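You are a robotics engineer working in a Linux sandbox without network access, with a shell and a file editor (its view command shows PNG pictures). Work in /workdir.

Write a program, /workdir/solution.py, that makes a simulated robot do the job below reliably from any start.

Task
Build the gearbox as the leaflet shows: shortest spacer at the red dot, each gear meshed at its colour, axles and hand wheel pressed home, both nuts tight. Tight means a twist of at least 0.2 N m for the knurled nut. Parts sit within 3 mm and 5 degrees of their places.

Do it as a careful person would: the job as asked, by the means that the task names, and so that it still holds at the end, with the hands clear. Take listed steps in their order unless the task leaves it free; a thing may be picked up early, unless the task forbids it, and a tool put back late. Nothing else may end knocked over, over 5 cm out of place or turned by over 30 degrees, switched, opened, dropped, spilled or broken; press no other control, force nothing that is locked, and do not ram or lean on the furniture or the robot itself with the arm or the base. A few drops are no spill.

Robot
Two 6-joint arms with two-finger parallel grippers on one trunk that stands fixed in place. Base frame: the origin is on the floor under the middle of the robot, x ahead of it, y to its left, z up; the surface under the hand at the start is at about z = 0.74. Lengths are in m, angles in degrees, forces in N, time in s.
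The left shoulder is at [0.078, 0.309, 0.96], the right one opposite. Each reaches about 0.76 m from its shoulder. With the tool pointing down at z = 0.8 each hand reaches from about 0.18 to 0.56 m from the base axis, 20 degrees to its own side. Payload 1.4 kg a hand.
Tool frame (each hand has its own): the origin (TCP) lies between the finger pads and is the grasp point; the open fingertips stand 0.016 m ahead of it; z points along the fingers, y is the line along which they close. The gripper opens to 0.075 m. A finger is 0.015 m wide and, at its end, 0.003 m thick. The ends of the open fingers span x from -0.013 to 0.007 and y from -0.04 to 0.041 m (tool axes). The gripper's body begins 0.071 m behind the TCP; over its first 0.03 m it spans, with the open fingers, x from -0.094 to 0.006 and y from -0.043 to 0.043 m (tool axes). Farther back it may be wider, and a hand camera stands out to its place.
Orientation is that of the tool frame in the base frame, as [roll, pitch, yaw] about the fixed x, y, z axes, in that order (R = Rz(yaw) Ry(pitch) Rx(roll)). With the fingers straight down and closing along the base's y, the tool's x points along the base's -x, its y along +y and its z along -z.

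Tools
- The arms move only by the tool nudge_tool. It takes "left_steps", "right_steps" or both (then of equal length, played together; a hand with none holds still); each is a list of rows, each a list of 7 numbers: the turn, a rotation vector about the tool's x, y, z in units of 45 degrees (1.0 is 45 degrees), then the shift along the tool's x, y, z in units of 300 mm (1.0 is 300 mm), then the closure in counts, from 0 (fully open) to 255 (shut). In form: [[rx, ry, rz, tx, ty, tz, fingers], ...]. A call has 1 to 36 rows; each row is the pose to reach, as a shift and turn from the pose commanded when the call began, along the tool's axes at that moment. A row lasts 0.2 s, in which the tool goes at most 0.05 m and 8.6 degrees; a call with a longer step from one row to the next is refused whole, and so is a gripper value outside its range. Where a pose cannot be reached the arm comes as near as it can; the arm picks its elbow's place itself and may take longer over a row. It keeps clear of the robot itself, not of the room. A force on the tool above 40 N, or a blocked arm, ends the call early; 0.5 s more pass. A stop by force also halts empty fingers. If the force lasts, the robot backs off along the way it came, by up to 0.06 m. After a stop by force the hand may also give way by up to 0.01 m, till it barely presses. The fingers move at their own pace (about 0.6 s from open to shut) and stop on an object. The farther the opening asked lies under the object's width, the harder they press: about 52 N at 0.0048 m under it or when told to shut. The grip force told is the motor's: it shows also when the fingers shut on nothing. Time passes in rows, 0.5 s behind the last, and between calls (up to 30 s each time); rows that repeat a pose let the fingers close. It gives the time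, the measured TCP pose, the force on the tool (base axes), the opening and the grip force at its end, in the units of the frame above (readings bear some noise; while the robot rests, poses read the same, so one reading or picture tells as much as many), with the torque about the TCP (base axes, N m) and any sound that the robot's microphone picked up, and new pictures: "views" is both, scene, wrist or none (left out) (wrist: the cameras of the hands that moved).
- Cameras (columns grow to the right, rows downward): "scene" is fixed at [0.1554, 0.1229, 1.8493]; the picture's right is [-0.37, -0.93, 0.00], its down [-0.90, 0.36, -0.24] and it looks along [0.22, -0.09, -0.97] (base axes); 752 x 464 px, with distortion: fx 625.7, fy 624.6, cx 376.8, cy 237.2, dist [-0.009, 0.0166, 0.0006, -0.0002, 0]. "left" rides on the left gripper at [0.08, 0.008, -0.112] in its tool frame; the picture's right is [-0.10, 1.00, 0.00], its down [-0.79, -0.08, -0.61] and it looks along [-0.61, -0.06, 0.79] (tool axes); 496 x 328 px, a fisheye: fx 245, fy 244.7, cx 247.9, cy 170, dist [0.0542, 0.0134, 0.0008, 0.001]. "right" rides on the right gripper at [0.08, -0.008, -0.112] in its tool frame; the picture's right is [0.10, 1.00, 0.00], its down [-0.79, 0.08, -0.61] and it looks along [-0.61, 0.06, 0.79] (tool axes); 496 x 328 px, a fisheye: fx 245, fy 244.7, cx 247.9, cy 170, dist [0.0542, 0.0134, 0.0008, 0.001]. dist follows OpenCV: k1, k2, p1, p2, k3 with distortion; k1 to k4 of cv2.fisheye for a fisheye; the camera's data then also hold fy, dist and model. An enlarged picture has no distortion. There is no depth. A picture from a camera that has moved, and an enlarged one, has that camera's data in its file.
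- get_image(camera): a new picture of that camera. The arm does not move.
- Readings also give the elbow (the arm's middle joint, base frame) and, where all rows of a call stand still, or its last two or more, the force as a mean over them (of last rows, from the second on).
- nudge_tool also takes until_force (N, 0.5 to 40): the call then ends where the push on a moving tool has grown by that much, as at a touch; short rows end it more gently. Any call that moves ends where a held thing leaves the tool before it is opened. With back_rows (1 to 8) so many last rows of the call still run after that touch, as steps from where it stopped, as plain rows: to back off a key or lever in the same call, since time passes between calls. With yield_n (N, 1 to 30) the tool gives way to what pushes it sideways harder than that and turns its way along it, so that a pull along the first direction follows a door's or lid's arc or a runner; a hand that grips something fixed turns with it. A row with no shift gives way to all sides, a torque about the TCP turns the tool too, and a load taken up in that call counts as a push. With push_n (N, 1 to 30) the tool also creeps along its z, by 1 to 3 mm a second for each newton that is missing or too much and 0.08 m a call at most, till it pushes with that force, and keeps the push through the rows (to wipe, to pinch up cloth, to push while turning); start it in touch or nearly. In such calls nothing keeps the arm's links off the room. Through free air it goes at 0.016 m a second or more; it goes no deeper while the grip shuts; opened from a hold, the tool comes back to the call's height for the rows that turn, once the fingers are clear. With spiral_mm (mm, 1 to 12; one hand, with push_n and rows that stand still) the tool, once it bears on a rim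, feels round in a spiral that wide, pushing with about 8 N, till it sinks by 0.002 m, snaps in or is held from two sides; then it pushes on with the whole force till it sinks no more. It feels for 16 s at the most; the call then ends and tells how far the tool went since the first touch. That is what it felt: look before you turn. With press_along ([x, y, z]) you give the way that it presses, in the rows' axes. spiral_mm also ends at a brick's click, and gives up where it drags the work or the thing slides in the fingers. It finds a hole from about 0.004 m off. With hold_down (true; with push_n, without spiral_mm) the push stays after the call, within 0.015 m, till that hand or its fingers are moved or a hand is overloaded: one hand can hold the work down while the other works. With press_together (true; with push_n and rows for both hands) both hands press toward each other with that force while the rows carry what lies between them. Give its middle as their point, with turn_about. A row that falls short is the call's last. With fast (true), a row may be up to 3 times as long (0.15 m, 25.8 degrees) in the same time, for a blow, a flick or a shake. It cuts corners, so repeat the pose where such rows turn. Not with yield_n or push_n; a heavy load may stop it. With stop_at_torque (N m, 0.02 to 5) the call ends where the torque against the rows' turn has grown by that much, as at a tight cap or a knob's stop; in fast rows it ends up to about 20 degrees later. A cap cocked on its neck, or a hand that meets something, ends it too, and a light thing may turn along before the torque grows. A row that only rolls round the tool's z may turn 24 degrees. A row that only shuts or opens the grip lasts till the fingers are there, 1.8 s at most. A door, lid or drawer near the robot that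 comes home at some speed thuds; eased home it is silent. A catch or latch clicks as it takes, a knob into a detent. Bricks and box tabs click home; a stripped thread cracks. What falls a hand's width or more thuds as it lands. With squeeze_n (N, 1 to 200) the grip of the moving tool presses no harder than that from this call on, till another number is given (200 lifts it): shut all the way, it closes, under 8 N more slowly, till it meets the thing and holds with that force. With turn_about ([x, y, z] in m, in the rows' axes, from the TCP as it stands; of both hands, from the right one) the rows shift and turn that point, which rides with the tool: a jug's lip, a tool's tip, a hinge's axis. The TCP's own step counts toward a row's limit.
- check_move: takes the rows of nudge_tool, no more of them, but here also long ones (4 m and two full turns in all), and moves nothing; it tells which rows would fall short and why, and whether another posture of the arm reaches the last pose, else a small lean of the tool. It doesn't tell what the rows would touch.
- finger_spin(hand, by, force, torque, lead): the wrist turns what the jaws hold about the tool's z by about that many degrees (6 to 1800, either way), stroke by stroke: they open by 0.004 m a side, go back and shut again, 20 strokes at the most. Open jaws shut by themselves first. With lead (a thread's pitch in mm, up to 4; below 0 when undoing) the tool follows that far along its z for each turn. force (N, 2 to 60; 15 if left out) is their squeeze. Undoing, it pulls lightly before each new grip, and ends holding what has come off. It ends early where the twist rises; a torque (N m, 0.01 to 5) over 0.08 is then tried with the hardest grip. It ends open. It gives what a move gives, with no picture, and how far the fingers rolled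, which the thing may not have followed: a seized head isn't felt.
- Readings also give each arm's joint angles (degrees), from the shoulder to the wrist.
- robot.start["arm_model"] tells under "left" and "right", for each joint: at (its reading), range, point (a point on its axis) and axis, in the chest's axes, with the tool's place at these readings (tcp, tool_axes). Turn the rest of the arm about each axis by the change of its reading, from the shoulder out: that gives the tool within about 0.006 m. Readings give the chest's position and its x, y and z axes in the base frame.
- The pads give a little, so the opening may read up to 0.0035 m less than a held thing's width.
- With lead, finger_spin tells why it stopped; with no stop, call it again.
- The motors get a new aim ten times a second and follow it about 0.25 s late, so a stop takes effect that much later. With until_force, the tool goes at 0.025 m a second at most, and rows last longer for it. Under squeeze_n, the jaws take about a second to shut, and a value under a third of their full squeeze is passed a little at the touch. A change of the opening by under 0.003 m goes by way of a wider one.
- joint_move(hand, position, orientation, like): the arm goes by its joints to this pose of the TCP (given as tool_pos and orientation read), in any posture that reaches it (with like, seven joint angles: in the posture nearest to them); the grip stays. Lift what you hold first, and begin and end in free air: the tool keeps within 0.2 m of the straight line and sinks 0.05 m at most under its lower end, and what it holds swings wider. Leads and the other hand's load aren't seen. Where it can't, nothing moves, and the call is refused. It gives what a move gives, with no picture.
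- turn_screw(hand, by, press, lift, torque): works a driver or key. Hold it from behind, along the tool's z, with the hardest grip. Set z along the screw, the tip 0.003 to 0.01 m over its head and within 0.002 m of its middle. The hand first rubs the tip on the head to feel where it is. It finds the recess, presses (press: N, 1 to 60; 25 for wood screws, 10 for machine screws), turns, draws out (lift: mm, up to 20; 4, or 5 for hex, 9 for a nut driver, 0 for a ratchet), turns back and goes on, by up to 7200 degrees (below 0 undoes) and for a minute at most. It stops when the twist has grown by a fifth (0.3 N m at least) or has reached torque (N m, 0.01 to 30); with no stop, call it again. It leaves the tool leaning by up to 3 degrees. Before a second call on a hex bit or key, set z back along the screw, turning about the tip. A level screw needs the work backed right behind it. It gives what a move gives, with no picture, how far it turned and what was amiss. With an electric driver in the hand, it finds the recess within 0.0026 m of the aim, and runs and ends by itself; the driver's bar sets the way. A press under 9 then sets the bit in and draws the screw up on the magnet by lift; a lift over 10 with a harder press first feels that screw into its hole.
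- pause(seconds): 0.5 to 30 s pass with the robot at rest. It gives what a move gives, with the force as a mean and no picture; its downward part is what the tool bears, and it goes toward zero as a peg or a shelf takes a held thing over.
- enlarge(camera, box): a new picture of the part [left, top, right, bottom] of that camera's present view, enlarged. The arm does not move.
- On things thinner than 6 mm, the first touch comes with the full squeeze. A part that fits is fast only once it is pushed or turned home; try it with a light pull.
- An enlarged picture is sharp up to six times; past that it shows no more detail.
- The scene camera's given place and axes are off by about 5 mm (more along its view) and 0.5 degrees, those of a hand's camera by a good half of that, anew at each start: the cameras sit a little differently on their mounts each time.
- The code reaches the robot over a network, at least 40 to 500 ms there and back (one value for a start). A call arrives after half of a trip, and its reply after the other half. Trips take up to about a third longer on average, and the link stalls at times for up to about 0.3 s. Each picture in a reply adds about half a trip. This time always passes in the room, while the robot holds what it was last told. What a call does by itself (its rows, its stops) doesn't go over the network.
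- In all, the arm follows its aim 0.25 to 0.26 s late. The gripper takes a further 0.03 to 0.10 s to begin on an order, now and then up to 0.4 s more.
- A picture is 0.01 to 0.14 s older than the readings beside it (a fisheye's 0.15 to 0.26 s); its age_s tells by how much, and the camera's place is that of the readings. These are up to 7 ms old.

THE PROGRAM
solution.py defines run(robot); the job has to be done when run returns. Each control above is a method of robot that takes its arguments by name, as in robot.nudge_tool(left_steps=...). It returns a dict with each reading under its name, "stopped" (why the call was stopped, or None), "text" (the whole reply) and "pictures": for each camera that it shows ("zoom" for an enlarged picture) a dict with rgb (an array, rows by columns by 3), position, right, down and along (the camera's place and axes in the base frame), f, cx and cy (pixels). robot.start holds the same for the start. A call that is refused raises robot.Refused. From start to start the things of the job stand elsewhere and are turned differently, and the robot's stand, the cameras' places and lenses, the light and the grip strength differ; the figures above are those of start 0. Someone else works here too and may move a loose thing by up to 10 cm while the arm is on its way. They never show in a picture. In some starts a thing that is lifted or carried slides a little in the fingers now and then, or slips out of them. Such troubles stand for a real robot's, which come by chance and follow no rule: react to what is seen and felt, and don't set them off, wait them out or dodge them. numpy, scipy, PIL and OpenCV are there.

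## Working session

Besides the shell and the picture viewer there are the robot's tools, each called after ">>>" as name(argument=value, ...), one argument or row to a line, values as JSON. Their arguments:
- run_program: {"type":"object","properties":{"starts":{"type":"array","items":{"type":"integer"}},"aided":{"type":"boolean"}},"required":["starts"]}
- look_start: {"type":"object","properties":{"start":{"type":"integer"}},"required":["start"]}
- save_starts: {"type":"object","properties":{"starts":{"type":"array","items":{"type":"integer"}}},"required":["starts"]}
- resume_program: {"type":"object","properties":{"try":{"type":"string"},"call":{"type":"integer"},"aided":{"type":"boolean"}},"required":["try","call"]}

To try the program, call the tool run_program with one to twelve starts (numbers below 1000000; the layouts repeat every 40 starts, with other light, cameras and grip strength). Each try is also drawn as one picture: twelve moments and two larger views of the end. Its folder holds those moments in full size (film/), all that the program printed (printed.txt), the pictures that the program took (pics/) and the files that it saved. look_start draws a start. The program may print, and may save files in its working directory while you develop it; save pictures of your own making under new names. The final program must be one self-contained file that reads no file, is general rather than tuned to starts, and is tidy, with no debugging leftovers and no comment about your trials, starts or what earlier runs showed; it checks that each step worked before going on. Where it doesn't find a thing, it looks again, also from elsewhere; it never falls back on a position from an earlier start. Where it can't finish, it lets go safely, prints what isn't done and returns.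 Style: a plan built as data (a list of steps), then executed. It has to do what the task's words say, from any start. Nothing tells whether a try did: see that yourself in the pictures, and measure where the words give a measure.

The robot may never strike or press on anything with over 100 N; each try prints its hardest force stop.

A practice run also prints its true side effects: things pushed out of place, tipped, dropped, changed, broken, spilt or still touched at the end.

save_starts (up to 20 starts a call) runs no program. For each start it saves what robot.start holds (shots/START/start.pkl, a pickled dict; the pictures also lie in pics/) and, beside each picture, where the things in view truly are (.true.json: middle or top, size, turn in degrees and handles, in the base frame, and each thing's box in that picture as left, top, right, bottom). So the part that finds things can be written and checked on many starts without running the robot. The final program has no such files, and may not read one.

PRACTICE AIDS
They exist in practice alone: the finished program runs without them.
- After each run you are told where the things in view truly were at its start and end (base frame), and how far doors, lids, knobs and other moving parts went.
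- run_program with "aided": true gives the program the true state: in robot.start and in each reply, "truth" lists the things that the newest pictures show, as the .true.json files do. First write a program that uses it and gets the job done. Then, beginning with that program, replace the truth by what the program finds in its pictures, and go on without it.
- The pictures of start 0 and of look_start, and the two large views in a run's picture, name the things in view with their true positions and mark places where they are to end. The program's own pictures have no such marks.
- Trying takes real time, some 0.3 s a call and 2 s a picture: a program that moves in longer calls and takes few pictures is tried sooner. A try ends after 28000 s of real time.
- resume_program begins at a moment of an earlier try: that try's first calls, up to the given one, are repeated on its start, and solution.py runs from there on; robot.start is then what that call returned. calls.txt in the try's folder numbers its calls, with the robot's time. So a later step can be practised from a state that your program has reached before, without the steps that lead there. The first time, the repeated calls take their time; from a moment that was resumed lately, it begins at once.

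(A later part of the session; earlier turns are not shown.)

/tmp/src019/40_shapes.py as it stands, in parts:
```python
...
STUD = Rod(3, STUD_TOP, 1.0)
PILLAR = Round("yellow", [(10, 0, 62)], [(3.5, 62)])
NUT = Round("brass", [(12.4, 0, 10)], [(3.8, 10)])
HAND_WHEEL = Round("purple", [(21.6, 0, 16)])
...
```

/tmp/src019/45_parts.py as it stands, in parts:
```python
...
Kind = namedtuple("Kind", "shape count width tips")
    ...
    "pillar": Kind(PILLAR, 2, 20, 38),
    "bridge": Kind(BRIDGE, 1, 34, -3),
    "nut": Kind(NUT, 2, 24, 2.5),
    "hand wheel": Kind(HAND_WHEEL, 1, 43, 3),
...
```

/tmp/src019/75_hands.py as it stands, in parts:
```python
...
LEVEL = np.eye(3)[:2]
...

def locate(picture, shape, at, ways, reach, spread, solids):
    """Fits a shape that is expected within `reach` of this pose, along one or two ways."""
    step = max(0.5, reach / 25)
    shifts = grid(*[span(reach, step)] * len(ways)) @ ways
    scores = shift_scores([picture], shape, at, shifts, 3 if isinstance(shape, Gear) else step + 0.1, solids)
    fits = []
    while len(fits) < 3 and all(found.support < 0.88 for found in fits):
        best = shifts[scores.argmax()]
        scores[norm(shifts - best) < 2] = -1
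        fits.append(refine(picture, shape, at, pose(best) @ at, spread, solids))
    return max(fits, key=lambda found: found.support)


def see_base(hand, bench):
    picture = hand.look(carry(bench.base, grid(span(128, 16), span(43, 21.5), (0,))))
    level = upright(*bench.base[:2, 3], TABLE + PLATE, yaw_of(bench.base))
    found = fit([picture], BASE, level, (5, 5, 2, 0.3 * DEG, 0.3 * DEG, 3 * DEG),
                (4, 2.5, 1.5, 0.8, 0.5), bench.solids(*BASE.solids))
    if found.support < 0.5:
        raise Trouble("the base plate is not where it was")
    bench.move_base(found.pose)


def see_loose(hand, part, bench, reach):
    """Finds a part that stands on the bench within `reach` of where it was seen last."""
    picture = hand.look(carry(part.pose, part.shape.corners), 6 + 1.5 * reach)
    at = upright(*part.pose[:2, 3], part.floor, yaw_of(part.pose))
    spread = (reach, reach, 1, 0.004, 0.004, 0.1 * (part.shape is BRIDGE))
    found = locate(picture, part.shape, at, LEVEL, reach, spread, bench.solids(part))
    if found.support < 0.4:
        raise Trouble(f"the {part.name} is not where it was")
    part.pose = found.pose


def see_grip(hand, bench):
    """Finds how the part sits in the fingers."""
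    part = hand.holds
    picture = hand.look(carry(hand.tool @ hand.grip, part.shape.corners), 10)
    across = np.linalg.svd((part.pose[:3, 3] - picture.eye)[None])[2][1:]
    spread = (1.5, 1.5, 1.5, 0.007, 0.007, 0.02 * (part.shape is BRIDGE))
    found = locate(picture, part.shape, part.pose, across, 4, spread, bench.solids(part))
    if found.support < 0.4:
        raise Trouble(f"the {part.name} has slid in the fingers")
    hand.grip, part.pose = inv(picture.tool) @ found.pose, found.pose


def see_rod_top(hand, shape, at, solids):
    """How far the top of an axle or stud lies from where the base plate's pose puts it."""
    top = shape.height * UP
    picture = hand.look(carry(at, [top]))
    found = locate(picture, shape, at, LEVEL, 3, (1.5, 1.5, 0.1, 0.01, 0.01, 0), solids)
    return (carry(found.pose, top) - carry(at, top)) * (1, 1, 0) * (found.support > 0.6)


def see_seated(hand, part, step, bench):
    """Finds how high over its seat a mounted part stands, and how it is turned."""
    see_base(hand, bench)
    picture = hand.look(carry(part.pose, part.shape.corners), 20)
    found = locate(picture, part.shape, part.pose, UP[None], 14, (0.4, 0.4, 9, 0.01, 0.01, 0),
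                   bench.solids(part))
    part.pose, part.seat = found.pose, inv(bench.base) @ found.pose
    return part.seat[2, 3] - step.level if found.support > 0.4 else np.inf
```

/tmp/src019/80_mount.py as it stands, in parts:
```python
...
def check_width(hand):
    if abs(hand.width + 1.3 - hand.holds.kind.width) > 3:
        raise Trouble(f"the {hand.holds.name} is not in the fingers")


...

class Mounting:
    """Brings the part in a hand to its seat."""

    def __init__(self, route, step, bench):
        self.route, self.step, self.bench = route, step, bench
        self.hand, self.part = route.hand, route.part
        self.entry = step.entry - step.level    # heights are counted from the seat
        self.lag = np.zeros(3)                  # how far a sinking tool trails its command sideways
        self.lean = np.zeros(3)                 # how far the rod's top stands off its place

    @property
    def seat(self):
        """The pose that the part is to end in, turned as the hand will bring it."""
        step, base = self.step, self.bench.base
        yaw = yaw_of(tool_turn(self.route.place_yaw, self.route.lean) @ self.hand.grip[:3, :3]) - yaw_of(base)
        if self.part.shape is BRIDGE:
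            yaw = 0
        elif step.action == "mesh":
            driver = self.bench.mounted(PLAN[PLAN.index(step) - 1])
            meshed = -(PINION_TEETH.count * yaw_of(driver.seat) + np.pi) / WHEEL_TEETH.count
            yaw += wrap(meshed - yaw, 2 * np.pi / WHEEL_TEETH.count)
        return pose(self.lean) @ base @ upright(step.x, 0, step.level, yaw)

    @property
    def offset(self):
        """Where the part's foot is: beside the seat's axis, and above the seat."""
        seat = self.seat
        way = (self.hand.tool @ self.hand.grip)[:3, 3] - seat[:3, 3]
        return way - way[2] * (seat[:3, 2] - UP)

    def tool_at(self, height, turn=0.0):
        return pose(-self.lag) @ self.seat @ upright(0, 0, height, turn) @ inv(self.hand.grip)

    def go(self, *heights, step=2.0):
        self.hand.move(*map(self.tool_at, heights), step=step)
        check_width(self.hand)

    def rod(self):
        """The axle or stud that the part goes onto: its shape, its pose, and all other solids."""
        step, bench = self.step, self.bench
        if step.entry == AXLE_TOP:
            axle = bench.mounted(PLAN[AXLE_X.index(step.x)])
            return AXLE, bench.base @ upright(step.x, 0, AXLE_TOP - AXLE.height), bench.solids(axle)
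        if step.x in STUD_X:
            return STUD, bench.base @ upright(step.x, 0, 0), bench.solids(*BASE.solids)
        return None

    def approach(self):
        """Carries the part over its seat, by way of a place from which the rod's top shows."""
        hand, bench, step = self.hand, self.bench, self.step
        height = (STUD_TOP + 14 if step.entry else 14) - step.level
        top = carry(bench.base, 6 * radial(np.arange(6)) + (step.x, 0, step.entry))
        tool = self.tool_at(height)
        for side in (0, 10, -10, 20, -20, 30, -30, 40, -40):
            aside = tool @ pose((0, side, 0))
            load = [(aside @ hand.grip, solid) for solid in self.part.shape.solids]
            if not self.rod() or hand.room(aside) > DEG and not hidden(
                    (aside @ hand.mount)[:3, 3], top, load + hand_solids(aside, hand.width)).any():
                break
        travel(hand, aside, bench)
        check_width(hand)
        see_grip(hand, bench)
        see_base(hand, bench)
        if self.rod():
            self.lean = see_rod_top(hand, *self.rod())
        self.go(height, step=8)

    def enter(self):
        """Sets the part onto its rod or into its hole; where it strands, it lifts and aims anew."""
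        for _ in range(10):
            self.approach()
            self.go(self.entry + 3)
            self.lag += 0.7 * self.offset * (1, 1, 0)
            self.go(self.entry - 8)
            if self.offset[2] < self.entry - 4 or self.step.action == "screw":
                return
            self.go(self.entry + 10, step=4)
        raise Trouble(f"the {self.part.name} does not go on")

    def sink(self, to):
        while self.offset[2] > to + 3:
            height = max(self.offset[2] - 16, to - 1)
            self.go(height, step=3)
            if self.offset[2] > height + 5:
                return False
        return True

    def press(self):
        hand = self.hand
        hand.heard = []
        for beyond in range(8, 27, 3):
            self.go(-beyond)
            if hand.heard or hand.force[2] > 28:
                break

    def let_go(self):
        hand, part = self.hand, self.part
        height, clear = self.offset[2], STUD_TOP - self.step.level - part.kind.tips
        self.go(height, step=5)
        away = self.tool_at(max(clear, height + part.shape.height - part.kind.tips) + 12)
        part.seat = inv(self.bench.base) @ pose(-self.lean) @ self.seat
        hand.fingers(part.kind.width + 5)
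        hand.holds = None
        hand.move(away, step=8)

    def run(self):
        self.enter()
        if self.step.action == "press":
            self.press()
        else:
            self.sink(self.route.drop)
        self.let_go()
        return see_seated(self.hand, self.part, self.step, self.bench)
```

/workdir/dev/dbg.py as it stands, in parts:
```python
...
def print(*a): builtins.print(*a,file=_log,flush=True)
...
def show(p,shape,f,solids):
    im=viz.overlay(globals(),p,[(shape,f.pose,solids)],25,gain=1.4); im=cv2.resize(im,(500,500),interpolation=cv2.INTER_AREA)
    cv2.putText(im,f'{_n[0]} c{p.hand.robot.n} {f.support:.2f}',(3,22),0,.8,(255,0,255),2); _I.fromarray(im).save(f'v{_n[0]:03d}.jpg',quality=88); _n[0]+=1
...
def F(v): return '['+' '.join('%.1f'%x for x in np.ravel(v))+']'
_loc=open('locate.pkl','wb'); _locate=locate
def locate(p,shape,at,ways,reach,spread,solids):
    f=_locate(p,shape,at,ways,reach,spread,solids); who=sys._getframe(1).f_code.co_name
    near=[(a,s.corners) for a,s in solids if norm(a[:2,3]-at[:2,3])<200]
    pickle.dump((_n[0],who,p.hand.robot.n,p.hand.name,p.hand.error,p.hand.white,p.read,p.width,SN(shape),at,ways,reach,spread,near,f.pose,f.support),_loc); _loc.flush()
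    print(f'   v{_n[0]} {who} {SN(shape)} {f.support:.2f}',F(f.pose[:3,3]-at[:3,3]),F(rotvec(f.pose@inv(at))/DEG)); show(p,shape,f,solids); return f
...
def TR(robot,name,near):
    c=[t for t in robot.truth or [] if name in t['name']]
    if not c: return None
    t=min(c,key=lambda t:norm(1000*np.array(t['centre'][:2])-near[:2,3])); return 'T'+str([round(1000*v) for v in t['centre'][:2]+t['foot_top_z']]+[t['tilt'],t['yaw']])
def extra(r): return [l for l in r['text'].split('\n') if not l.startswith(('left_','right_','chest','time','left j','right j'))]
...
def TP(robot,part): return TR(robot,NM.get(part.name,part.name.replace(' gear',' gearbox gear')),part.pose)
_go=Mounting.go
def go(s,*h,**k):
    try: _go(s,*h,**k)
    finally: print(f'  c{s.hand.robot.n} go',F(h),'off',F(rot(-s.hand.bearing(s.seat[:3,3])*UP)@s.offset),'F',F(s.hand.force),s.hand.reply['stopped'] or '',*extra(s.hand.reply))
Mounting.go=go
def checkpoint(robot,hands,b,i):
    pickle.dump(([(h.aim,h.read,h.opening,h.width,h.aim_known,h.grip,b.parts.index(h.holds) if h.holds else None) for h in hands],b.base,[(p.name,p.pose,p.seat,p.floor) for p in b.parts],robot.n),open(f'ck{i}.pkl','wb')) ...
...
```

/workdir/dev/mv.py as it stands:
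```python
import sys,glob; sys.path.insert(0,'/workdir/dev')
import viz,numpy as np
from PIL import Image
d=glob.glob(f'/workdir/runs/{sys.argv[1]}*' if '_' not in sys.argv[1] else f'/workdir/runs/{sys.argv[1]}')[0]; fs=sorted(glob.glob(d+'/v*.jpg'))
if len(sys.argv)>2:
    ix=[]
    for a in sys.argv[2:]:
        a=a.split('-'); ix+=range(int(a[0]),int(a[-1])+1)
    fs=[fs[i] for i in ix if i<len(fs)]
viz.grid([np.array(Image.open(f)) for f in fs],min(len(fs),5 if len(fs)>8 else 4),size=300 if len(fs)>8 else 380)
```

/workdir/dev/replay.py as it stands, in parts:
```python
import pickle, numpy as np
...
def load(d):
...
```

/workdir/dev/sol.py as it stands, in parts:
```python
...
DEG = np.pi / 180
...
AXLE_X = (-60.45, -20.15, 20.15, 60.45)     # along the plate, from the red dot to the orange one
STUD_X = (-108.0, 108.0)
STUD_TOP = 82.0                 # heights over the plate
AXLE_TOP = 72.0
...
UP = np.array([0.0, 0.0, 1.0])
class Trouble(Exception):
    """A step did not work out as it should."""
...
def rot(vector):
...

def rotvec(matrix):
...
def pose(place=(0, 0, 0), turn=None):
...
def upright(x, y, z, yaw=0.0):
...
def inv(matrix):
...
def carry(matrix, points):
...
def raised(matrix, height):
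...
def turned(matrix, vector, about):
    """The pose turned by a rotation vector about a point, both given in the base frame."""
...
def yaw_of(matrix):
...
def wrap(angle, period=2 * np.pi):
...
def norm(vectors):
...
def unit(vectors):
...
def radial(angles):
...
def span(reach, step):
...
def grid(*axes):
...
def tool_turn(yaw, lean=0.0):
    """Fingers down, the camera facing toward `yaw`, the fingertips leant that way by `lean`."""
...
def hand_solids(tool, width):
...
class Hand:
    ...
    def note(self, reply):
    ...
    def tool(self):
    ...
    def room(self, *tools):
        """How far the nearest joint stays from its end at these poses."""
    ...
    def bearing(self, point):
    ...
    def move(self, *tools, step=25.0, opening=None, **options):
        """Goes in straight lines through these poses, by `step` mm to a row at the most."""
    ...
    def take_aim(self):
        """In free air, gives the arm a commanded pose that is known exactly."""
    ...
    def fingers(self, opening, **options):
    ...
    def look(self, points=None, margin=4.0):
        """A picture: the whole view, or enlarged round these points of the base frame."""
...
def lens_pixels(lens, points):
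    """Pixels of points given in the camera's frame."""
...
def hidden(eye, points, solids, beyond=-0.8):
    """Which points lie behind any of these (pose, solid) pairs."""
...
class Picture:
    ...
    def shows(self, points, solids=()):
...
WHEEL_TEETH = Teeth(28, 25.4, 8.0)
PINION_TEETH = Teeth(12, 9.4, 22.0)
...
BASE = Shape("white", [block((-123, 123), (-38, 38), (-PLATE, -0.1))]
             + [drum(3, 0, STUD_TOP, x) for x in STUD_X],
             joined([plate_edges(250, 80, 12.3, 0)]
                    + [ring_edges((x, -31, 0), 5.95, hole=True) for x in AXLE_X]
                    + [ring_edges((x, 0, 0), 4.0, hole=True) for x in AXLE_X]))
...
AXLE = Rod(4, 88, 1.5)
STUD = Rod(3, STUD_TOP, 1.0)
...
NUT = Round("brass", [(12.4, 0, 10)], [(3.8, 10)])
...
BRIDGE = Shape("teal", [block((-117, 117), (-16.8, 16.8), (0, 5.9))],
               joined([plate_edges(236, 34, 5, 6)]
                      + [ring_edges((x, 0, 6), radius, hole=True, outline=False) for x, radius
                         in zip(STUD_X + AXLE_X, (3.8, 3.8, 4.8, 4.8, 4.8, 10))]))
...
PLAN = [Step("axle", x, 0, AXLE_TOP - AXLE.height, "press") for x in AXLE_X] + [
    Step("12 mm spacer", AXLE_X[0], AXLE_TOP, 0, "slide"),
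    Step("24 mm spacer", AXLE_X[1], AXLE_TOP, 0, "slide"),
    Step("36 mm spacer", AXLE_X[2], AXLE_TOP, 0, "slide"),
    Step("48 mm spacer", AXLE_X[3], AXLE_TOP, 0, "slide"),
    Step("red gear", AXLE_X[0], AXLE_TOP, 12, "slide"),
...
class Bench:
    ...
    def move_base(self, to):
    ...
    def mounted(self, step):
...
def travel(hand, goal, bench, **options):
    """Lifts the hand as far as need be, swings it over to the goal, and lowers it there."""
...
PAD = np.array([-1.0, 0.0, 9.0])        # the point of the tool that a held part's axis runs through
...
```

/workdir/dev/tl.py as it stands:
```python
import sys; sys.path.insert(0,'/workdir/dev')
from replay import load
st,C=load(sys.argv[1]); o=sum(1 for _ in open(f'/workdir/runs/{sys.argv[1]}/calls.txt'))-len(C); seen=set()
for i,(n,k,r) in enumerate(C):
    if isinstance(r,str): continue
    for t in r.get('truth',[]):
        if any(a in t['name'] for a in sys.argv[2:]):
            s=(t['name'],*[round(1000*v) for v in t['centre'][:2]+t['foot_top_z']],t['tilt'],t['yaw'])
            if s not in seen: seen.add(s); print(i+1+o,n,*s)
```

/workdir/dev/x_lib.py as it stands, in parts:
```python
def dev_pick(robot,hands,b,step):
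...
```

```bash
cd /workdir
python3 - <<'E'
p='/workdir/src/75_hands.py'; s=open(p).read()
s=s.replace('''def see_base(hand, bench):''','''def viewpoint(hand, tool, points, bench, *without):
    """A pose near this one from which the points and enough of the base plate's edges show."""
    solids, edges = bench.solids(hand.holds, *BASE.solids, *without), BASE.fixed_edges
    sights = np.vstack([points, carry(bench.base, edges.points)])
    kinds = np.array([abs(edges.outward[:, 0]), edges.outward[:, 1], -edges.outward[:, 1]]) > 0.7
    best = (-np.inf, tool)
    for side, ahead in sorted(itertools.product(span(80, 10), (0, -25, 25)), key=norm):
        place = pose(side * tool[:3, 1] + ahead * np.cross(tool[:3, 1], UP)) @ tool
        if hand.room(place) < 2 * DEG:
            continue
        camera = place @ hand.mount
        pixels = lens_pixels(hand.lens, carry(inv(camera), sights))
        load = [(place @ hand.grip, solid) for solid in hand.holds.shape.solids] if hand.holds else []
        seen = ((pixels > (60, 25)) & (pixels < (436, 300))).all(1) & ~hidden(
            camera[:3, 3], sights, solids + load + hand_solids(place, hand.width))
        merit = 2 * seen[:len(points)].mean() + np.minimum((kinds & seen[len(points):]).sum(1), 16).mean() / 16
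        if merit > best[0] + 0.05:
            best = merit, place
        if merit == 3:
            break
    return best[1]


def see_base(hand, bench):''')
open(p,'w').write(s)
p='/workdir/src/80_mount.py'; s=open(p).read()
a=s.index('class Mounting')
s=s[:a]+'''class Mounting:
    """Brings the part in a hand to its seat. Heights are counted from the seat."""

    def __init__(self, route, step, bench):
        self.route, self.step, self.bench = route, step, bench
        self.hand, self.part = route.hand, route.part
        self.entry = step.entry - step.level
        self.bores = grid(STUD_X if self.part.shape is BRIDGE else (0,), (0,), (0,))
        self.lag = np.zeros(3)          # how far a sinking tool stays beside its commanded place
        self.twist_lag = 0.0
        self.sway = np.zeros(3)         # how far the rod's top stands off its place

    @property
    def seat(self):
        """The pose that the part is to end in, turned as the hand will bring it."""
        step, base = self.step, self.bench.base
        yaw = yaw_of(tool_turn(self.route.place_yaw, self.route.lean) @ self.hand.grip[:3, :3]) - yaw_of(base)
        if self.part.shape is BRIDGE:
            yaw = 0
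        elif step.action == "mesh":
            driver = self.bench.mounted(PLAN[PLAN.index(step) - 1])
            meshed = -(PINION_TEETH.count * yaw_of(driver.seat) + np.pi) / WHEEL_TEETH.count
            yaw += wrap(meshed - yaw, 2 * np.pi / WHEEL_TEETH.count)
        return pose(self.sway) @ base @ upright(step.x, 0, step.level, yaw)

    @property
    def offset(self):
        """The part's pose as seen from its seat."""
        return inv(self.seat) @ self.hand.tool @ self.hand.grip

    @property
    def height(self):
        return carry(self.offset, self.bores)[:, 2].max()

    @property
    def astray(self):
        return norm((carry(self.offset, self.bores) - self.bores)[:, :2]).max()

    def tool_at(self, height, turn=0.0):
        return pose(-self.lag) @ self.seat @ upright(0, 0, height, turn - self.twist_lag) @ inv(self.hand.grip)

    def go(self, *heights, step=2.0):
        self.hand.move(*map(self.tool_at, heights), step=step)
        check_width(self.hand)

    def rods(self):
        """The axle or studs that the part goes onto: shape, pose, and all other solids."""
        step, bench = self.step, self.bench
        if step.entry == AXLE_TOP:
            axle = bench.mounted(PLAN[AXLE_X.index(step.x)])
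            yield AXLE, bench.base @ upright(step.x, 0, AXLE_TOP - AXLE.height), bench.solids(axle)
        for x in set(STUD_X) & set(self.bores[:, 0] + step.x):
            yield STUD, bench.base @ upright(x, 0, 0), bench.solids(*BASE.solids)

    def approach(self):
        """Carries the part over its seat, by way of a place from which the seat shows."""
        hand, bench, step = self.hand, self.bench, self.step
        height = (STUD_TOP + 14 if step.entry else 14) - step.level
        marks = np.vstack([bore + 6 * radial(np.arange(6)) for bore in self.bores])
        marks = carry(bench.base, marks + (step.x, 0, step.entry + 1))
        travel(hand, viewpoint(hand, self.tool_at(height), marks, bench) if step.entry
               else self.tool_at(height), bench)
        check_width(hand)
        see_grip(hand, bench)
        see_base(hand, bench)
        sways = [sway for sway in (see_rod_top(hand, *rod) for rod in self.rods()) if sway is not None]
        self.sway = np.mean(sways or np.zeros((1, 3)), 0)
        self.go(height, step=8)

    def enter(self):
        """Sets the part onto its rod or into its hole; where it strands, it lifts and aims anew."""
        for attempt in range(12):
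            if attempt % 2 == 0:
                self.approach()
            self.go(self.entry + 4)
            self.lag += 0.5 * self.seat[:3, :3] @ (self.offset[:3, 3] * (1, 1, 0))
            self.twist_lag += 0.5 * yaw_of(self.offset)
            self.go(self.entry - 7)
            if self.height < self.entry - 3.3 and self.astray < 3.5:
                return
            self.go(self.entry + 14, step=4)
        raise Trouble(f"the {self.part.name} does not go on")

    def sink(self, to):
        while self.height > to + 3:
            height = max(self.height - 16, to - 1)
            self.go(height, step=3)
            if self.height > height + 5:
                return False
        return True

    def press(self):
        hand = self.hand
        hand.heard = []
        for beyond in range(8, 27, 3):
            self.go(-beyond)
            if hand.heard or hand.force[2] > 28:
                break

    def let_go(self):
        hand, part = self.hand, self.part
        height, clear = self.height, STUD_TOP - self.step.level - part.kind.tips
        self.go(height, step=5)
        away = self.tool_at(max(clear, height + part.shape.height - part.kind.tips) + 12)
        part.seat = inv(self.bench.base) @ pose(-self.sway) @ self.seat
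        self.bench.move_base(self.bench.base)
        hand.fingers(part.kind.width + 5)
        hand.holds = None
        hand.move(away, step=8)

    def run(self):
        self.enter()
        if self.step.action == "press":
            self.press()
        else:
            self.sink(self.route.drop)
        self.let_go()
        return see_seated(self.hand, self.part, self.step, self.bench)


'''
open(p,'w').write(s)
p='/workdir/src/75_hands.py'; s=open(p).read()
s=s.replace('''    return (carry(found.pose, top) - carry(at, top)) * (1, 1, 0) * (found.support > 0.6)''','''    return (carry(found.pose, top) - carry(at, top)) * (1, 1, 0) if found.support > 0.55 else None''')
s=s.replace('''    see_base(hand, bench)
    picture = hand.look(carry(part.pose, part.shape.corners), 20)''','''    top = part.shape.corners[::3] * (0.6, 0.6, 0) + (part.shape.height + 1) * UP
    hand.move(viewpoint(hand, hand.tool, carry(part.pose, top), bench, *bench.parts))
    see_base(hand, bench)
    picture = hand.look(carry(part.pose, part.shape.corners), 20)''')
s=s.replace('''    solids, edges = bench.solids(hand.holds, *BASE.solids, *without), BASE.fixed_edges''','''    solids, edges = bench.solids(hand.holds, *BASE.solids), BASE.fixed_edges''').replace('bench, *without):\n    """A pose near','bench):\n    """A pose near').replace(', bench, *bench.parts))',', bench))')
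open(p,'w').write(s)
p='/workdir/dev/dbg.py'; s=open(p).read()
s=s.replace("F(rot(-s.hand.bearing(s.seat[:3,3])*UP)@s.offset)","OFF(s)").replace("_go=Mounting.go","def OFF(s): return F(rot(-s.hand.bearing(s.seat[:3,3])*UP)@s.seat[:3,:3]@s.offset[:3,3])+(F(rotvec(s.offset)/DEG) if s.part.shape is BRIDGE else '')\n_go=Mounting.go")
open(p,'w').write(s)
E
cat > dev/x_t.py <<'E'
FROM=('019_start0',14)
def test(robot,hands,b):
    step=PLAN[14]; r=dev_pick(robot,hands,b,step)
    print(' RESULT %.1f'%Mounting(r,step,b).run(),TP(robot,r.part)); checkpoint(robot,hands,b,15)
    r.part.seat=upright(0,0,62); b.move_base(b.base)
    step=PLAN[16]; r=dev_pick(robot,hands,b,step); m=Mounting(r,step,b); h=r.hand
    m.enter(); m.go(3); m.go(-3); m.go(m.height-2); print(TP(robot,r.part))
    for i in range(6):
        h.note(robot.finger_spin(hand=h.name,by=360 if i<1 else 1080,lead=1,torque=.3)); print(h.reply['time'],extra(h.reply),OFF(m),h.width,h.reply[h.name+'_moment'])
        r.part.seat=upright(step.x,0,step.level); h.holds=None; see_base(h,b); p=h.look(carry(r.part.pose,NUT.corners),20); locate(p,NUT,r.part.pose,UP[None],14,(.4,.4,9,.01,.01,0),b.solids(r.part)); print(TP(robot,r.part),TR(robot,'base',b.base))
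        if h.reply['stopped']: break
    h.aim=h.read; h.aim_known=False; h.opening=h.width; h.move(raised(h.tool,40)); h.take_aim()
    step=PLAN[17]; r=dev_pick(robot,hands,b,step)
    print(' RESULT %.1f'%Mounting(r,step,b).run(),TP(robot,r.part))
E
python3 dev/build.py rec.py st.py dbg.py x_lib.py x_t.py
```

```text
(no output)
```

>>> resume_program(
  try="019_start0",
  call=427,
  aided=true,
)

```text
start 0: the program ran to its end; ended at 679 s after 12 calls; force stops 0; side effects: gearbox bridge is still touched; picture: runs/021_start0/film.png
truly, at the start (base frame, m): gearbox base middle [0.424, 0.061, 0.792], turned 174.0 degrees; shortest spacer middle [0.383, 0.295, 0.75], turned 178.0 degrees; red gearbox gear middle [0.346, -0.237, 0.755], turned -90.0 degrees; short spacer middle [0.314, 0.5, 0.752], turned 44.0 degrees; blue gearbox gear middle [0.377, -0.406, 0.751], turned 102.0 degrees; long spacer middle [0.41, 0.215, 0.762], turned -141.0 degrees; green gearbox gear middle [0.346, -0.157, 0.755], turned -90.0 degrees; longest spacer middle [0.454, 0.383, 0.768], turned 7.0 degrees; orange gearbox gear middle [0.421, -0.232, 0.761], turned -90.0 degrees; gearbox pillar middle [0.62, -0.204, 0.771], turned 31.0 degrees; gearbox pillar middle [0.565, -0.028, 0.771], turned -160.0 degrees; gearbox bridge middle [0.329, 0.322, 0.759], turned -92.0 degrees; steel axle middle [0.487, 0.396, 0.788], turned -92.0 degrees; steel axle middle [0.485, 0.342, 0.788], turned -92.0 degrees; steel axle middle [0.483, 0.287, 0.788], turned -92.0 degrees; steel axle middle [0.481, 0.232, 0.788], turned -92.0 degrees
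truly, at the end (base frame, m): gearbox base middle [0.424, 0.061, 0.792], turned 174.0 degrees; red gearbox gear middle [0.485, 0.055, 0.785], turned -103.0 degrees; short spacer middle [0.444, 0.059, 0.774], turned 74.0 degrees; blue gearbox gear middle [0.444, 0.059, 0.797], turned 124.0 degrees; long spacer middle [0.404, 0.064, 0.78], turned 110.0 degrees; green gearbox gear middle [0.404, 0.064, 0.809], turned -38.0 degrees; longest spacer middle [0.363, 0.068, 0.786], turned -63.0 degrees; orange gearbox gear middle [0.364, 0.069, 0.827], turned -46.0 degrees; gearbox pillar middle [0.317, 0.073, 0.793], turned 11.0 degrees; gearbox pillar middle [0.542, 0.059, 0.793], turned -151.0 degrees; gearbox bridge middle [0.406, 0.145, 0.857], turned 174.0 degrees; steel axle middle [0.444, 0.059, 0.79], turned -132.0 degrees; steel axle middle [0.404, 0.064, 0.79], turned -132.0 degrees; steel axle middle [0.484, 0.055, 0.791], turned -112.0 degrees; knurled nut middle [0.462, -0.152, 0.75], turned 46.0 degrees; knurled nut middle [0.511, -0.137, 0.75], turned -179.0 degrees
```

```bash
cd /workdir; cat runs/021_start0/log.txt | cut -c1-250; python3 dev/mv.py 021 3-22
```

```text
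bridge left cost 0.8 lean 15 yaws 88 353 drop 0
   v0 see_loose bridge 0.97 [2.1 -0.3 -0.2] [-0.0 0.0 -0.5]
   v1 see_loose bridge 0.98 [-0.1 -0.4 -0.2] [0.0 0.0 -0.1]
   v2 see_loose bridge 0.98 [0.1 1.8 0.2] [0.0 0.0 0.3]
 width 32.800000000000004
   v3 see_grip bridge 0.27 [-0.5 1.4 -0.6] [-0.0 -0.1 -0.1]
Traceback (most recent call last):
  File "solution.py", line 1665, in run
    try: test(robot,hands,b)
         ~~~~^^^^^^^^^^^^^^^
  File "solution.py", line 1670, in test
    print(' RESULT %.1f'%Mounting(r,step,b).run(),TP(robot,r.part)); checkpoint(robot,hands,b,15)
                         ~~~~~~~~~~~~~~~~~~~~~~^^
  File "solution.py", line 1572, in run
    self.enter()
    ~~~~~~~~~~^^
  File "solution.py", line 1534, in enter
    self.approach()
    ~~~~~~~~~~~~~^^
  File "solution.py", line 1524, in approach
    see_grip(hand, bench)
    ~~~~~~~~^^^^^^^^^^^^^
  File "solution.py", line 1405, in see_grip
    raise Trouble(f"the {part.name} has slid in the fingers")
<run_path>.Trouble: the bridge has slid in the fingers
```

View /tmp/a.png

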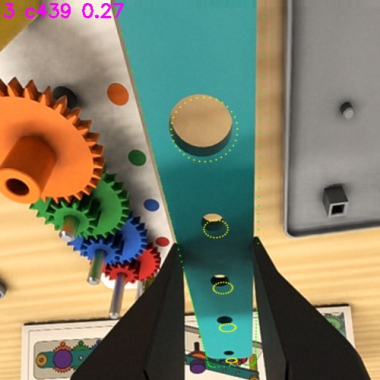

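```bash
cd /workdir; cat > /tmp/k.py <<'E'
import sys; sys.path.insert(0,'/workdir/dev')
from replay import load
import numpy as np
st,C=load('021_start0')
for i,(n,k,r) in enumerate(C):
    t=[t for t in r.get('truth',[]) if 'bridge' in t['name']]
    if 'left_tool_pos' in r and t: print(428+i,r['time'],1000*(np.array(t[0]['centre'])-r['left_tool_pos']),t[0]['tilt'],r['left_grip_width'],r['left_grasp_force'],r['stopped'])
E
python3 /tmp/k.py
```

```text
428 660.4 [  79.1 -106.1 -232.4] 0 0.0189 0.1 None
429 661.6 [  79.  -106.1 -232.4] 0 0.0189 0.1 None
430 667.4 [  3.1   2.9 -38.9] 0 0.054 0.2 None
432 669.8 [ 1.5  5.1 -8.5] 0 0.0429 0.1 None
434 670.8 [ 0.4  3.3 -8.4] 0 0.0429 0.0 None
436 672.5 [ 0.6  3.7 -8.7] 0 0.033 52.1 None
437 674.2 [  0.2   4.3 -14.5] 2 0.0328 51.8 None
438 678.5 [  3.7  -5.3 -13.4] 2 0.0328 51.6 None
```

```bash
cd /workdir
python3 - <<'E'
p='/workdir/src/75_hands.py'; s=open(p).read()
s=s.replace('''def locate(picture, shape, at, ways, reach, spread, solids):
    """Fits a shape that is expected within `reach` of this pose, along one or two ways."""
    step = max(0.5, reach / 25)
    shifts = grid(*[span(reach, step)] * len(ways)) @ ways
''','''def locate(picture, shape, at, ways, spread, solids):
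    """Fits a shape that may lie off this pose by as much as one or two vectors, either way."""
    step = max(0.5, norm(ways).max() / 25)
    shifts = grid(*[span(reach, step) for reach in norm(ways)]) @ unit(np.array(ways))
''')
s=s.replace('LEVEL, reach, spread','reach * LEVEL, spread').replace('LEVEL, 3, (','3 * LEVEL, (').replace('UP[None], 14, (','[14 * UP], (')
s=s.replace('''    across = np.linalg.svd((part.pose[:3, 3] - picture.eye)[None])[2][1:]
    spread = (1.5, 1.5, 1.5, 0.007, 0.007, 0.02 * (part.shape is BRIDGE))
    found = locate(picture, part.shape, part.pose, across, 4, spread, bench.solids(part))
''','''    spread = (2, 2, 3, 0.02, 0.02, 0.02 * (part.shape is BRIDGE))
    fits = []
    for tilt in np.array([0, -3, 3, -6, 6, -10, 10]) * DEG:
        at = turned(part.pose, tilt * picture.tool[:3, 1], carry(picture.tool, PAD))
        fits.append(locate(picture, part.shape, at, [12 * UP, 2 * picture.tool[:3, 1]], spread,
                           bench.solids(part)))
        if fits[-1].support > 0.75:
            break
    found = max(fits, key=lambda found: found.support)
''').replace('part.shape.corners), 10)','part.shape.corners), 16)')
open(p,'w').write(s)
p='/workdir/src/45_parts.py'; s=open(p).read()
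s=s.replace('Kind(BRIDGE, 1, 34, -3)','Kind(BRIDGE, 1, 34, -7)').replace('Kind(NUT, 2, 24, 2.5)','Kind(NUT, 2, 25.5, 2)'); open(p,'w').write(s)
p='/workdir/src/40_shapes.py'; s=open(p).read()
s=s.replace('[(10, 0, 62)], [(3.5, 62)])','[(10, 0, 62)], [(9.5, 62), (3.9, 62)], 0.5)').replace('[(12.4, 0, 10)], [(3.8, 10)])','[(12.3, 0, 10)], [(3.7, 10)])'); open(p,'w').write(s)
p='/workdir/dev/dbg.py'; s=open(p).read()
s=s.replace('ways,reach,spread','ways,spread'); open(p,'w').write(s)
E
sed -i 's/UP\[None\],14,/[14*UP],/' dev/x_t.py; python3 dev/build.py rec.py st.py dbg.py x_lib.py x_t.py
```

```text
(no output)
```

>>> resume_program(
  try="019_start0",
  call=427,
  aided=true,
)

```text
start 0: the program ran to its end; ended at 907 s after 125 calls; force stops 0; side effects: none; picture: runs/022_start0/film.png
truly, at the start (base frame, m): gearbox base middle [0.424, 0.061, 0.792], turned 174.0 degrees; shortest spacer middle [0.383, 0.295, 0.75], turned 178.0 degrees; red gearbox gear middle [0.346, -0.237, 0.755], turned -90.0 degrees; short spacer middle [0.314, 0.5, 0.752], turned 44.0 degrees; blue gearbox gear middle [0.377, -0.406, 0.751], turned 102.0 degrees; long spacer middle [0.41, 0.215, 0.762], turned -141.0 degrees; green gearbox gear middle [0.346, -0.157, 0.755], turned -90.0 degrees; longest spacer middle [0.454, 0.383, 0.768], turned 7.0 degrees; orange gearbox gear middle [0.421, -0.232, 0.761], turned -90.0 degrees; gearbox pillar middle [0.62, -0.204, 0.771], turned 31.0 degrees; gearbox pillar middle [0.565, -0.028, 0.771], turned -160.0 degrees; gearbox bridge middle [0.329, 0.322, 0.759], turned -92.0 degrees; steel axle middle [0.487, 0.396, 0.788], turned -92.0 degrees; steel axle middle [0.485, 0.342, 0.788], turned -92.0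 degrees; steel axle middle [0.483, 0.287, 0.788], turned -92.0 degrees; steel axle middle [0.481, 0.232, 0.788], turned -92.0 degrees
truly, at the end (base frame, m): gearbox base middle [0.424, 0.061, 0.792], turned 174.0 degrees; shortest spacer middle [0.484, 0.055, 0.768], turned 168.0 degrees; red gearbox gear middle [0.484, 0.055, 0.785], turned -103.0 degrees; blue gearbox gear middle [0.444, 0.059, 0.797], turned 124.0 degrees; long spacer middle [0.404, 0.064, 0.78], turned 110.0 degrees; green gearbox gear middle [0.404, 0.064, 0.809], turned -38.0 degrees; longest spacer middle [0.363, 0.068, 0.786], turned -62.0 degrees; orange gearbox gear middle [0.364, 0.069, 0.827], turned -46.0 degrees; gearbox pillar middle [0.317, 0.073, 0.793], turned 11.0 degrees; gearbox pillar middle [0.542, 0.059, 0.793], turned -151.0 degrees; gearbox bridge middle [0.424, 0.061, 0.827], turned 174.0 degrees; steel axle middle [0.444, 0.059, 0.79], turned -132.0 degrees; steel axle middle [0.404, 0.064, 0.79], turned -132.0 degrees; steel axle middle [0.484, 0.055, 0.791], turned -112.0 degrees; knurled nut middle [0.317, 0.073, 0.842], turned -171.0 degrees; knurled nut middle [0.511, -0.137, 0.75], turned -179.0 degrees
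```

```bash
cd /workdir; cat runs/022_start0/log.txt | cut -c1-250; python3 dev/mv.py 022 3-22
```

```text
bridge left cost 1.1 lean 10 yaws 88 353 drop 0
   v0 see_loose bridge 0.97 [2.2 -0.4 -0.2] [-0.0 -0.0 -0.6]
   v1 see_loose bridge 0.99 [-0.0 -0.1 -0.1] [0.0 -0.0 0.0]
 width 33.0
   v2 see_grip bridge 0.97 [-0.3 0.1 -0.2] [-0.1 -0.1 -0.0]
   v3 base 0.96 [0.4 -1.3 0.1] [0.0 0.0 -0.1]
   v4 see_rod_top STUD 0.00 [0.0 0.0 0.0] [0.0 0.0 0.0]
   v5 see_rod_top STUD 0.76 [0.1 0.2 -0.0] [0.0 0.0 -0.0]
  c441 go [34.0] off [-0.4 -2.2 35.3][0.2 0.0 -0.4] F [-2.2 0.2 -1.1] 
  c442 go [24.0] off [-1.1 -1.6 25.0][0.0 -0.2 -0.1] F [-0.3 0.5 0.8] 
  c443 go [13.0] off [-0.3 -0.0 18.3][-0.1 -0.1 -0.1] F [2.7 -1.2 11.3] 
  c444 go [34.0] off [0.4 -0.2 30.4][-0.1 -0.2 -0.1] F [0.5 -0.6 -1.5] 
  c445 go [24.0] off [-0.8 0.5 24.1][-0.2 -0.3 -0.1] F [1.5 -0.7 0.1] 
  c446 go [13.0] off [-0.5 -0.1 18.4][-0.1 -0.1 -0.2] F [2.7 -0.7 11.2] 
  c447 go [34.0] off [1.9 1.3 31.8][-0.2 -0.1 -0.1] F [-0.3 0.1 -1.6] 
   v6 see_grip bridge 0.98 [-0.1 -0.0 0.0] [-0.3 0.1 -0.1]
   v7 base 0.97 [0.7 0.9 0.3] [0.0 0.0 0.2]
   v8 see_rod_top STUD 0.00 [0.0 0.0 0.0] [0.0 0.0 0.0]
   v9 see_rod_top STUD 0.78 [0.1 0.3 -0.0] [0.0 0.0 -0.0]
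  c453 go [34.0] off [0.3 -0.1 34.1][0.5 0.1 -0.2] F [-4.6 2.5 -0.4] 
  c454 go [24.0] off [0.2 -1.2 24.3][0.2 -0.0 -0.0] F [1.3 -0.5 0.3] 
  c455 go [13.0] off [-1.3 0.4 14.0][0.1 -0.2 0.2] F [0.7 -0.3 -0.2] 
  c456 go [-1.0] off [-0.1 0.7 0.5][0.1 -0.2 0.2] F [2.0 -2.0 -0.4] 
  c457 go [0.9] off [0.3 -0.1 0.5][0.1 -0.1 0.1] F [1.7 -0.6 -0.4] 
   v10 base 0.90 [-0.2 2.1 -0.4] [0.0 0.1 0.0]
   v11 see_seated bridge 0.86 [-0.2 -1.3 2.0] [0.3 0.4 -0.0]
 RESULT 2.0 T[424, 61, 824, 830, 0, 174.0]
== ck 15 call 462
nut right cost 0.5 lean 5 yaws 20 50 drop 0
   v12 see_loose nut 0.48 [1.0 1.8 0.4] [0.0 0.1 -0.0]
   v13 see_loose nut 0.51 [-0.2 -0.4 0.5] [-0.0 0.1 -0.0]
 width 24.7
   v14 see_grip nut 0.80 [-1.1 -1.5 4.2] [0.9 0.7 -0.0]
   v15 base 0.85 [-0.4 -0.5 0.5] [0.0 0.1 -0.1]
   v16 see_rod_top STUD 0.72 [-0.1 0.2 -0.0] [0.0 0.1 0.0]
  c474 go [28.0] off [-1.0 1.7 25.9] F [1.3 1.9 -0.4] 
  c475 go [18.0] off [-0.2 1.5 17.7] F [1.8 4.9 2.5] 
  c476 go [7.0] off [-0.7 0.9 15.7] F [1.5 2.8 14.0] 
  c477 go [28.0] off [1.8 1.0 27.2] F [0.5 0.2 -0.3] 
  c478 go [18.0] off [0.2 0.9 18.5] F [1.2 1.4 0.8] 
  c479 go [7.0] off [-0.3 0.8 15.8] F [1.6 2.9 14.7] 
  c480 go [28.0] off [0.1 0.8 26.1] F [-2.8 -3.3 -1.2] 
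   v17 see_grip nut 0.82 [-0.1 -0.1 0.3] [-0.1 -0.0 -0.0]
   v18 base 0.85 [-1.0 0.7 -0.3] [0.0 0.0 0.1]
   v19 see_rod_top STUD 0.71 [-0.0 0.3 0.0] [-0.0 0.1 0.0]
  c485 go [28.0] off [1.1 -1.3 25.9] F [2.8 4.5 0.4] 
  c486 go [18.0] off [1.0 -1.4 18.8] F [2.2 5.0 4.5] 
  c487 go [7.0] off [0.1 -0.9 16.4] F [1.6 3.4 16.6] 
  c488 go [28.0] off [1.7 -0.3 28.4] F [-2.5 -3.5 -0.8] 
  c489 go [18.0] off [-0.4 -1.0 18.6] F [1.5 2.4 3.0] 
  c490 go [7.0] off [-0.8 -0.4 16.4] F [1.9 2.9 16.2] 
  c491 go [28.0] off [3.2 -0.1 28.0] F [1.8 1.1 0.1] 
   v20 see_grip nut 0.82 [-0.0 -0.0 0.0] [-0.1 -0.0 -0.0]
   v21 base 0.86 [-0.4 -0.2 -0.3] [-0.0 0.1 0.0]
   v22 see_rod_top STUD 0.71 [-0.0 0.3 0.0] [-0.0 0.1 -0.0]
  c496 go [28.0] off [-0.6 1.1 26.2] F [1.1 4.1 -0.8] 
  c497 go [18.0] off [0.6 0.1 18.5] F [-2.5 -2.6 -0.7] 
  c498 go [7.0] off [-0.2 0.2 16.4] F [0.4 2.3 15.7] 
  c499 go [28.0] off [1.3 -1.2 26.8] F [-2.4 -3.1 -1.6] 
  c500 go [18.0] off [0.5 -1.0 19.0] F [0.3 -0.2 -0.3] 
  c501 go [7.0] off [0.2 0.6 16.1] F [0.7 0.7 15.4] 
  c502 go [28.0] off [2.0 0.8 28.2] F [-2.0 -4.3 -1.1] 
   v23 see_grip nut 0.84 [-0.0 -0.1 0.1] [-0.1 -0.1 -0.0]
   v24 base 0.85 [0.2 0.0 -0.4] [0.0 0.1 -0.0]
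   v25 see_rod_top STUD 0.71 [-0.0 0.3 0.0] [0.0 0.1 0.0]
  c507 go [28.0] off [-0.6 0.8 25.2] F [2.5 4.9 0.0] 
  c508 go [18.0] off [-0.3 0.1 18.8] F [0.5 1.9 1.1] 
  c509 go [7.0] off [-0.7 0.8 16.6] F [-1.6 -1.8 12.9] 
  c510 go [28.0] off [0.4 -0.3 27.3] F [-0.3 -0.9 -1.0] 
  c511 go [18.0] off [0.4 0.1 19.3] F [-1.5 -1.0 0.7] 
  c512 go [7.0] off [0.2 -0.5 16.4] F [-0.2 0.3 14.6] 
  c513 go [28.0] off [1.1 -0.1 28.9] F [-0.9 -1.0 -0.9] 
   v26 see_grip nut 0.77 [0.0 0.1 -0.1] [0.1 -0.1 -0.0]
   v27 base 0.86 [0.1 -0.5 -0.5] [0.0 0.1 -0.0]
   v28 see_rod_top STUD 0.70 [-0.1 0.4 0.0] [-0.0 0.1 0.0]
  c518 go [28.0] off [-0.8 1.9 25.9] F [2.6 4.0 0.1] 
  c519 go [18.0] off [-1.1 1.0 18.4] F [-2.5 -4.2 -0.9] 
  c520 go [7.0] off [-1.3 0.5 16.6] F [0.9 2.2 15.9] 
  c521 go [28.0] off [0.8 0.7 26.8] F [-3.2 -4.0 -1.8] 
  c522 go [18.0] off [0.2 1.0 19.4] F [0.1 -0.9 0.0] 
  c523 go [7.0] off [-0.5 0.6 16.5] F [1.4 1.5 15.8] 
  c524 go [28.0] off [2.1 0.7 27.8] F [-2.9 -4.0 -0.7] 
   v29 see_grip nut 0.76 [0.0 -0.0 0.0] [-0.1 -0.2 -0.0]
   v30 base 0.86 [0.0 0.7 -0.2] [-0.0 0.1 0.0]
   v31 see_rod_top STUD 0.68 [-0.1 0.3 0.0] [0.0 0.1 -0.0]
  c529 go [28.0] off [0.5 -0.1 26.8] F [2.8 3.6 0.3] 
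  c530 go [18.0] off [0.6 -1.4 18.6] F [1.6 3.7 3.8] 
  c531 go [7.0] off [0.0 0.0 16.2] F [1.2 2.6 14.5] 
  c532 go [28.0] off [1.3 0.4 27.8] F [-1.1 -2.5 -1.5] 
  c533 go [18.0] off [-0.4 -0.2 18.5] F [3.1 3.6 3.5] 
  c534 go [7.0] off [-2.0 -0.4 9.6] F [0.3 -1.0 4.5] 
  c535 go [3.0] off [-2.3 -0.5 8.5] F [1.9 2.2 12.5] 
  c536 go [-3.0] off [-2.6 0.5 7.6] F [1.6 1.2 19.3] 
  c537 go [5.6] off [-2.0 -0.4 9.4] F [-2.5 -5.0 2.9] 
T[317, 73, 836, 849, 0, 75.0]
890.4 ['fingers rolled: 249.0', 'strokes: 8', 'stopped: the arm has no room for the strokes'] [-0.0 2.7 17.4] 25.2 [-0.01, 0.02, 0.0]
   v32 base 0.98 [-0.0 -0.7 0.2] [0.2 0.1 -0.1]
   v33 test nut 0.70 [-0.5 0.3 9.1] [-0.3 -0.3 -0.0]
T[317, 73, 835, 848, 0, -171.0] T[424, 61, 740, 844, 0, 174.0]
hand wheel right cost 0.7 lean 10 yaws 340 50 drop 0
   v34 see_loose hand wheel 0.82 [3.2 -1.2 -0.3] [-0.1 -0.1 -0.0]
   v35 see_loose hand wheel 0.79 [0.1 0.4 -0.2] [-0.1 -0.0 -0.0]
   v36 see_loose hand wheel 0.76 [-0.0 -0.0 -0.4] [-0.1 -0.1 -0.0]
   v37 see_loose hand wheel 0.76 [0.1 -0.0 -0.4] [-0.1 -0.1 -0.0]
Traceback (most recent call last):
  File "solution.py", line 1671, in run
    try: test(robot,hands,b)
         ~~~~^^^^^^^^^^^^^^^
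  File "solution.py", line 1685, in test
    step=PLAN[17]; r=dev_pick(robot,hands,b,step)
                     ~~~~~~~~^^^^^^^^^^^^^^^^^^^^
  File "solution.py", line 1664, in dev_pick
    pick(r,b); print(' width',r.hand.width); return r
    ~~~~^^^^^
  File "solution.py", line 1462, in pick
    check_width(hand)
    ~~~~~~~~~~~^^^^^^
  File "solution.py", line 1439, in check_width
    raise Trouble(f"the {hand.holds.name} is not in the fingers")
<run_path>.Trouble: the hand wheel is not in the fingers
```

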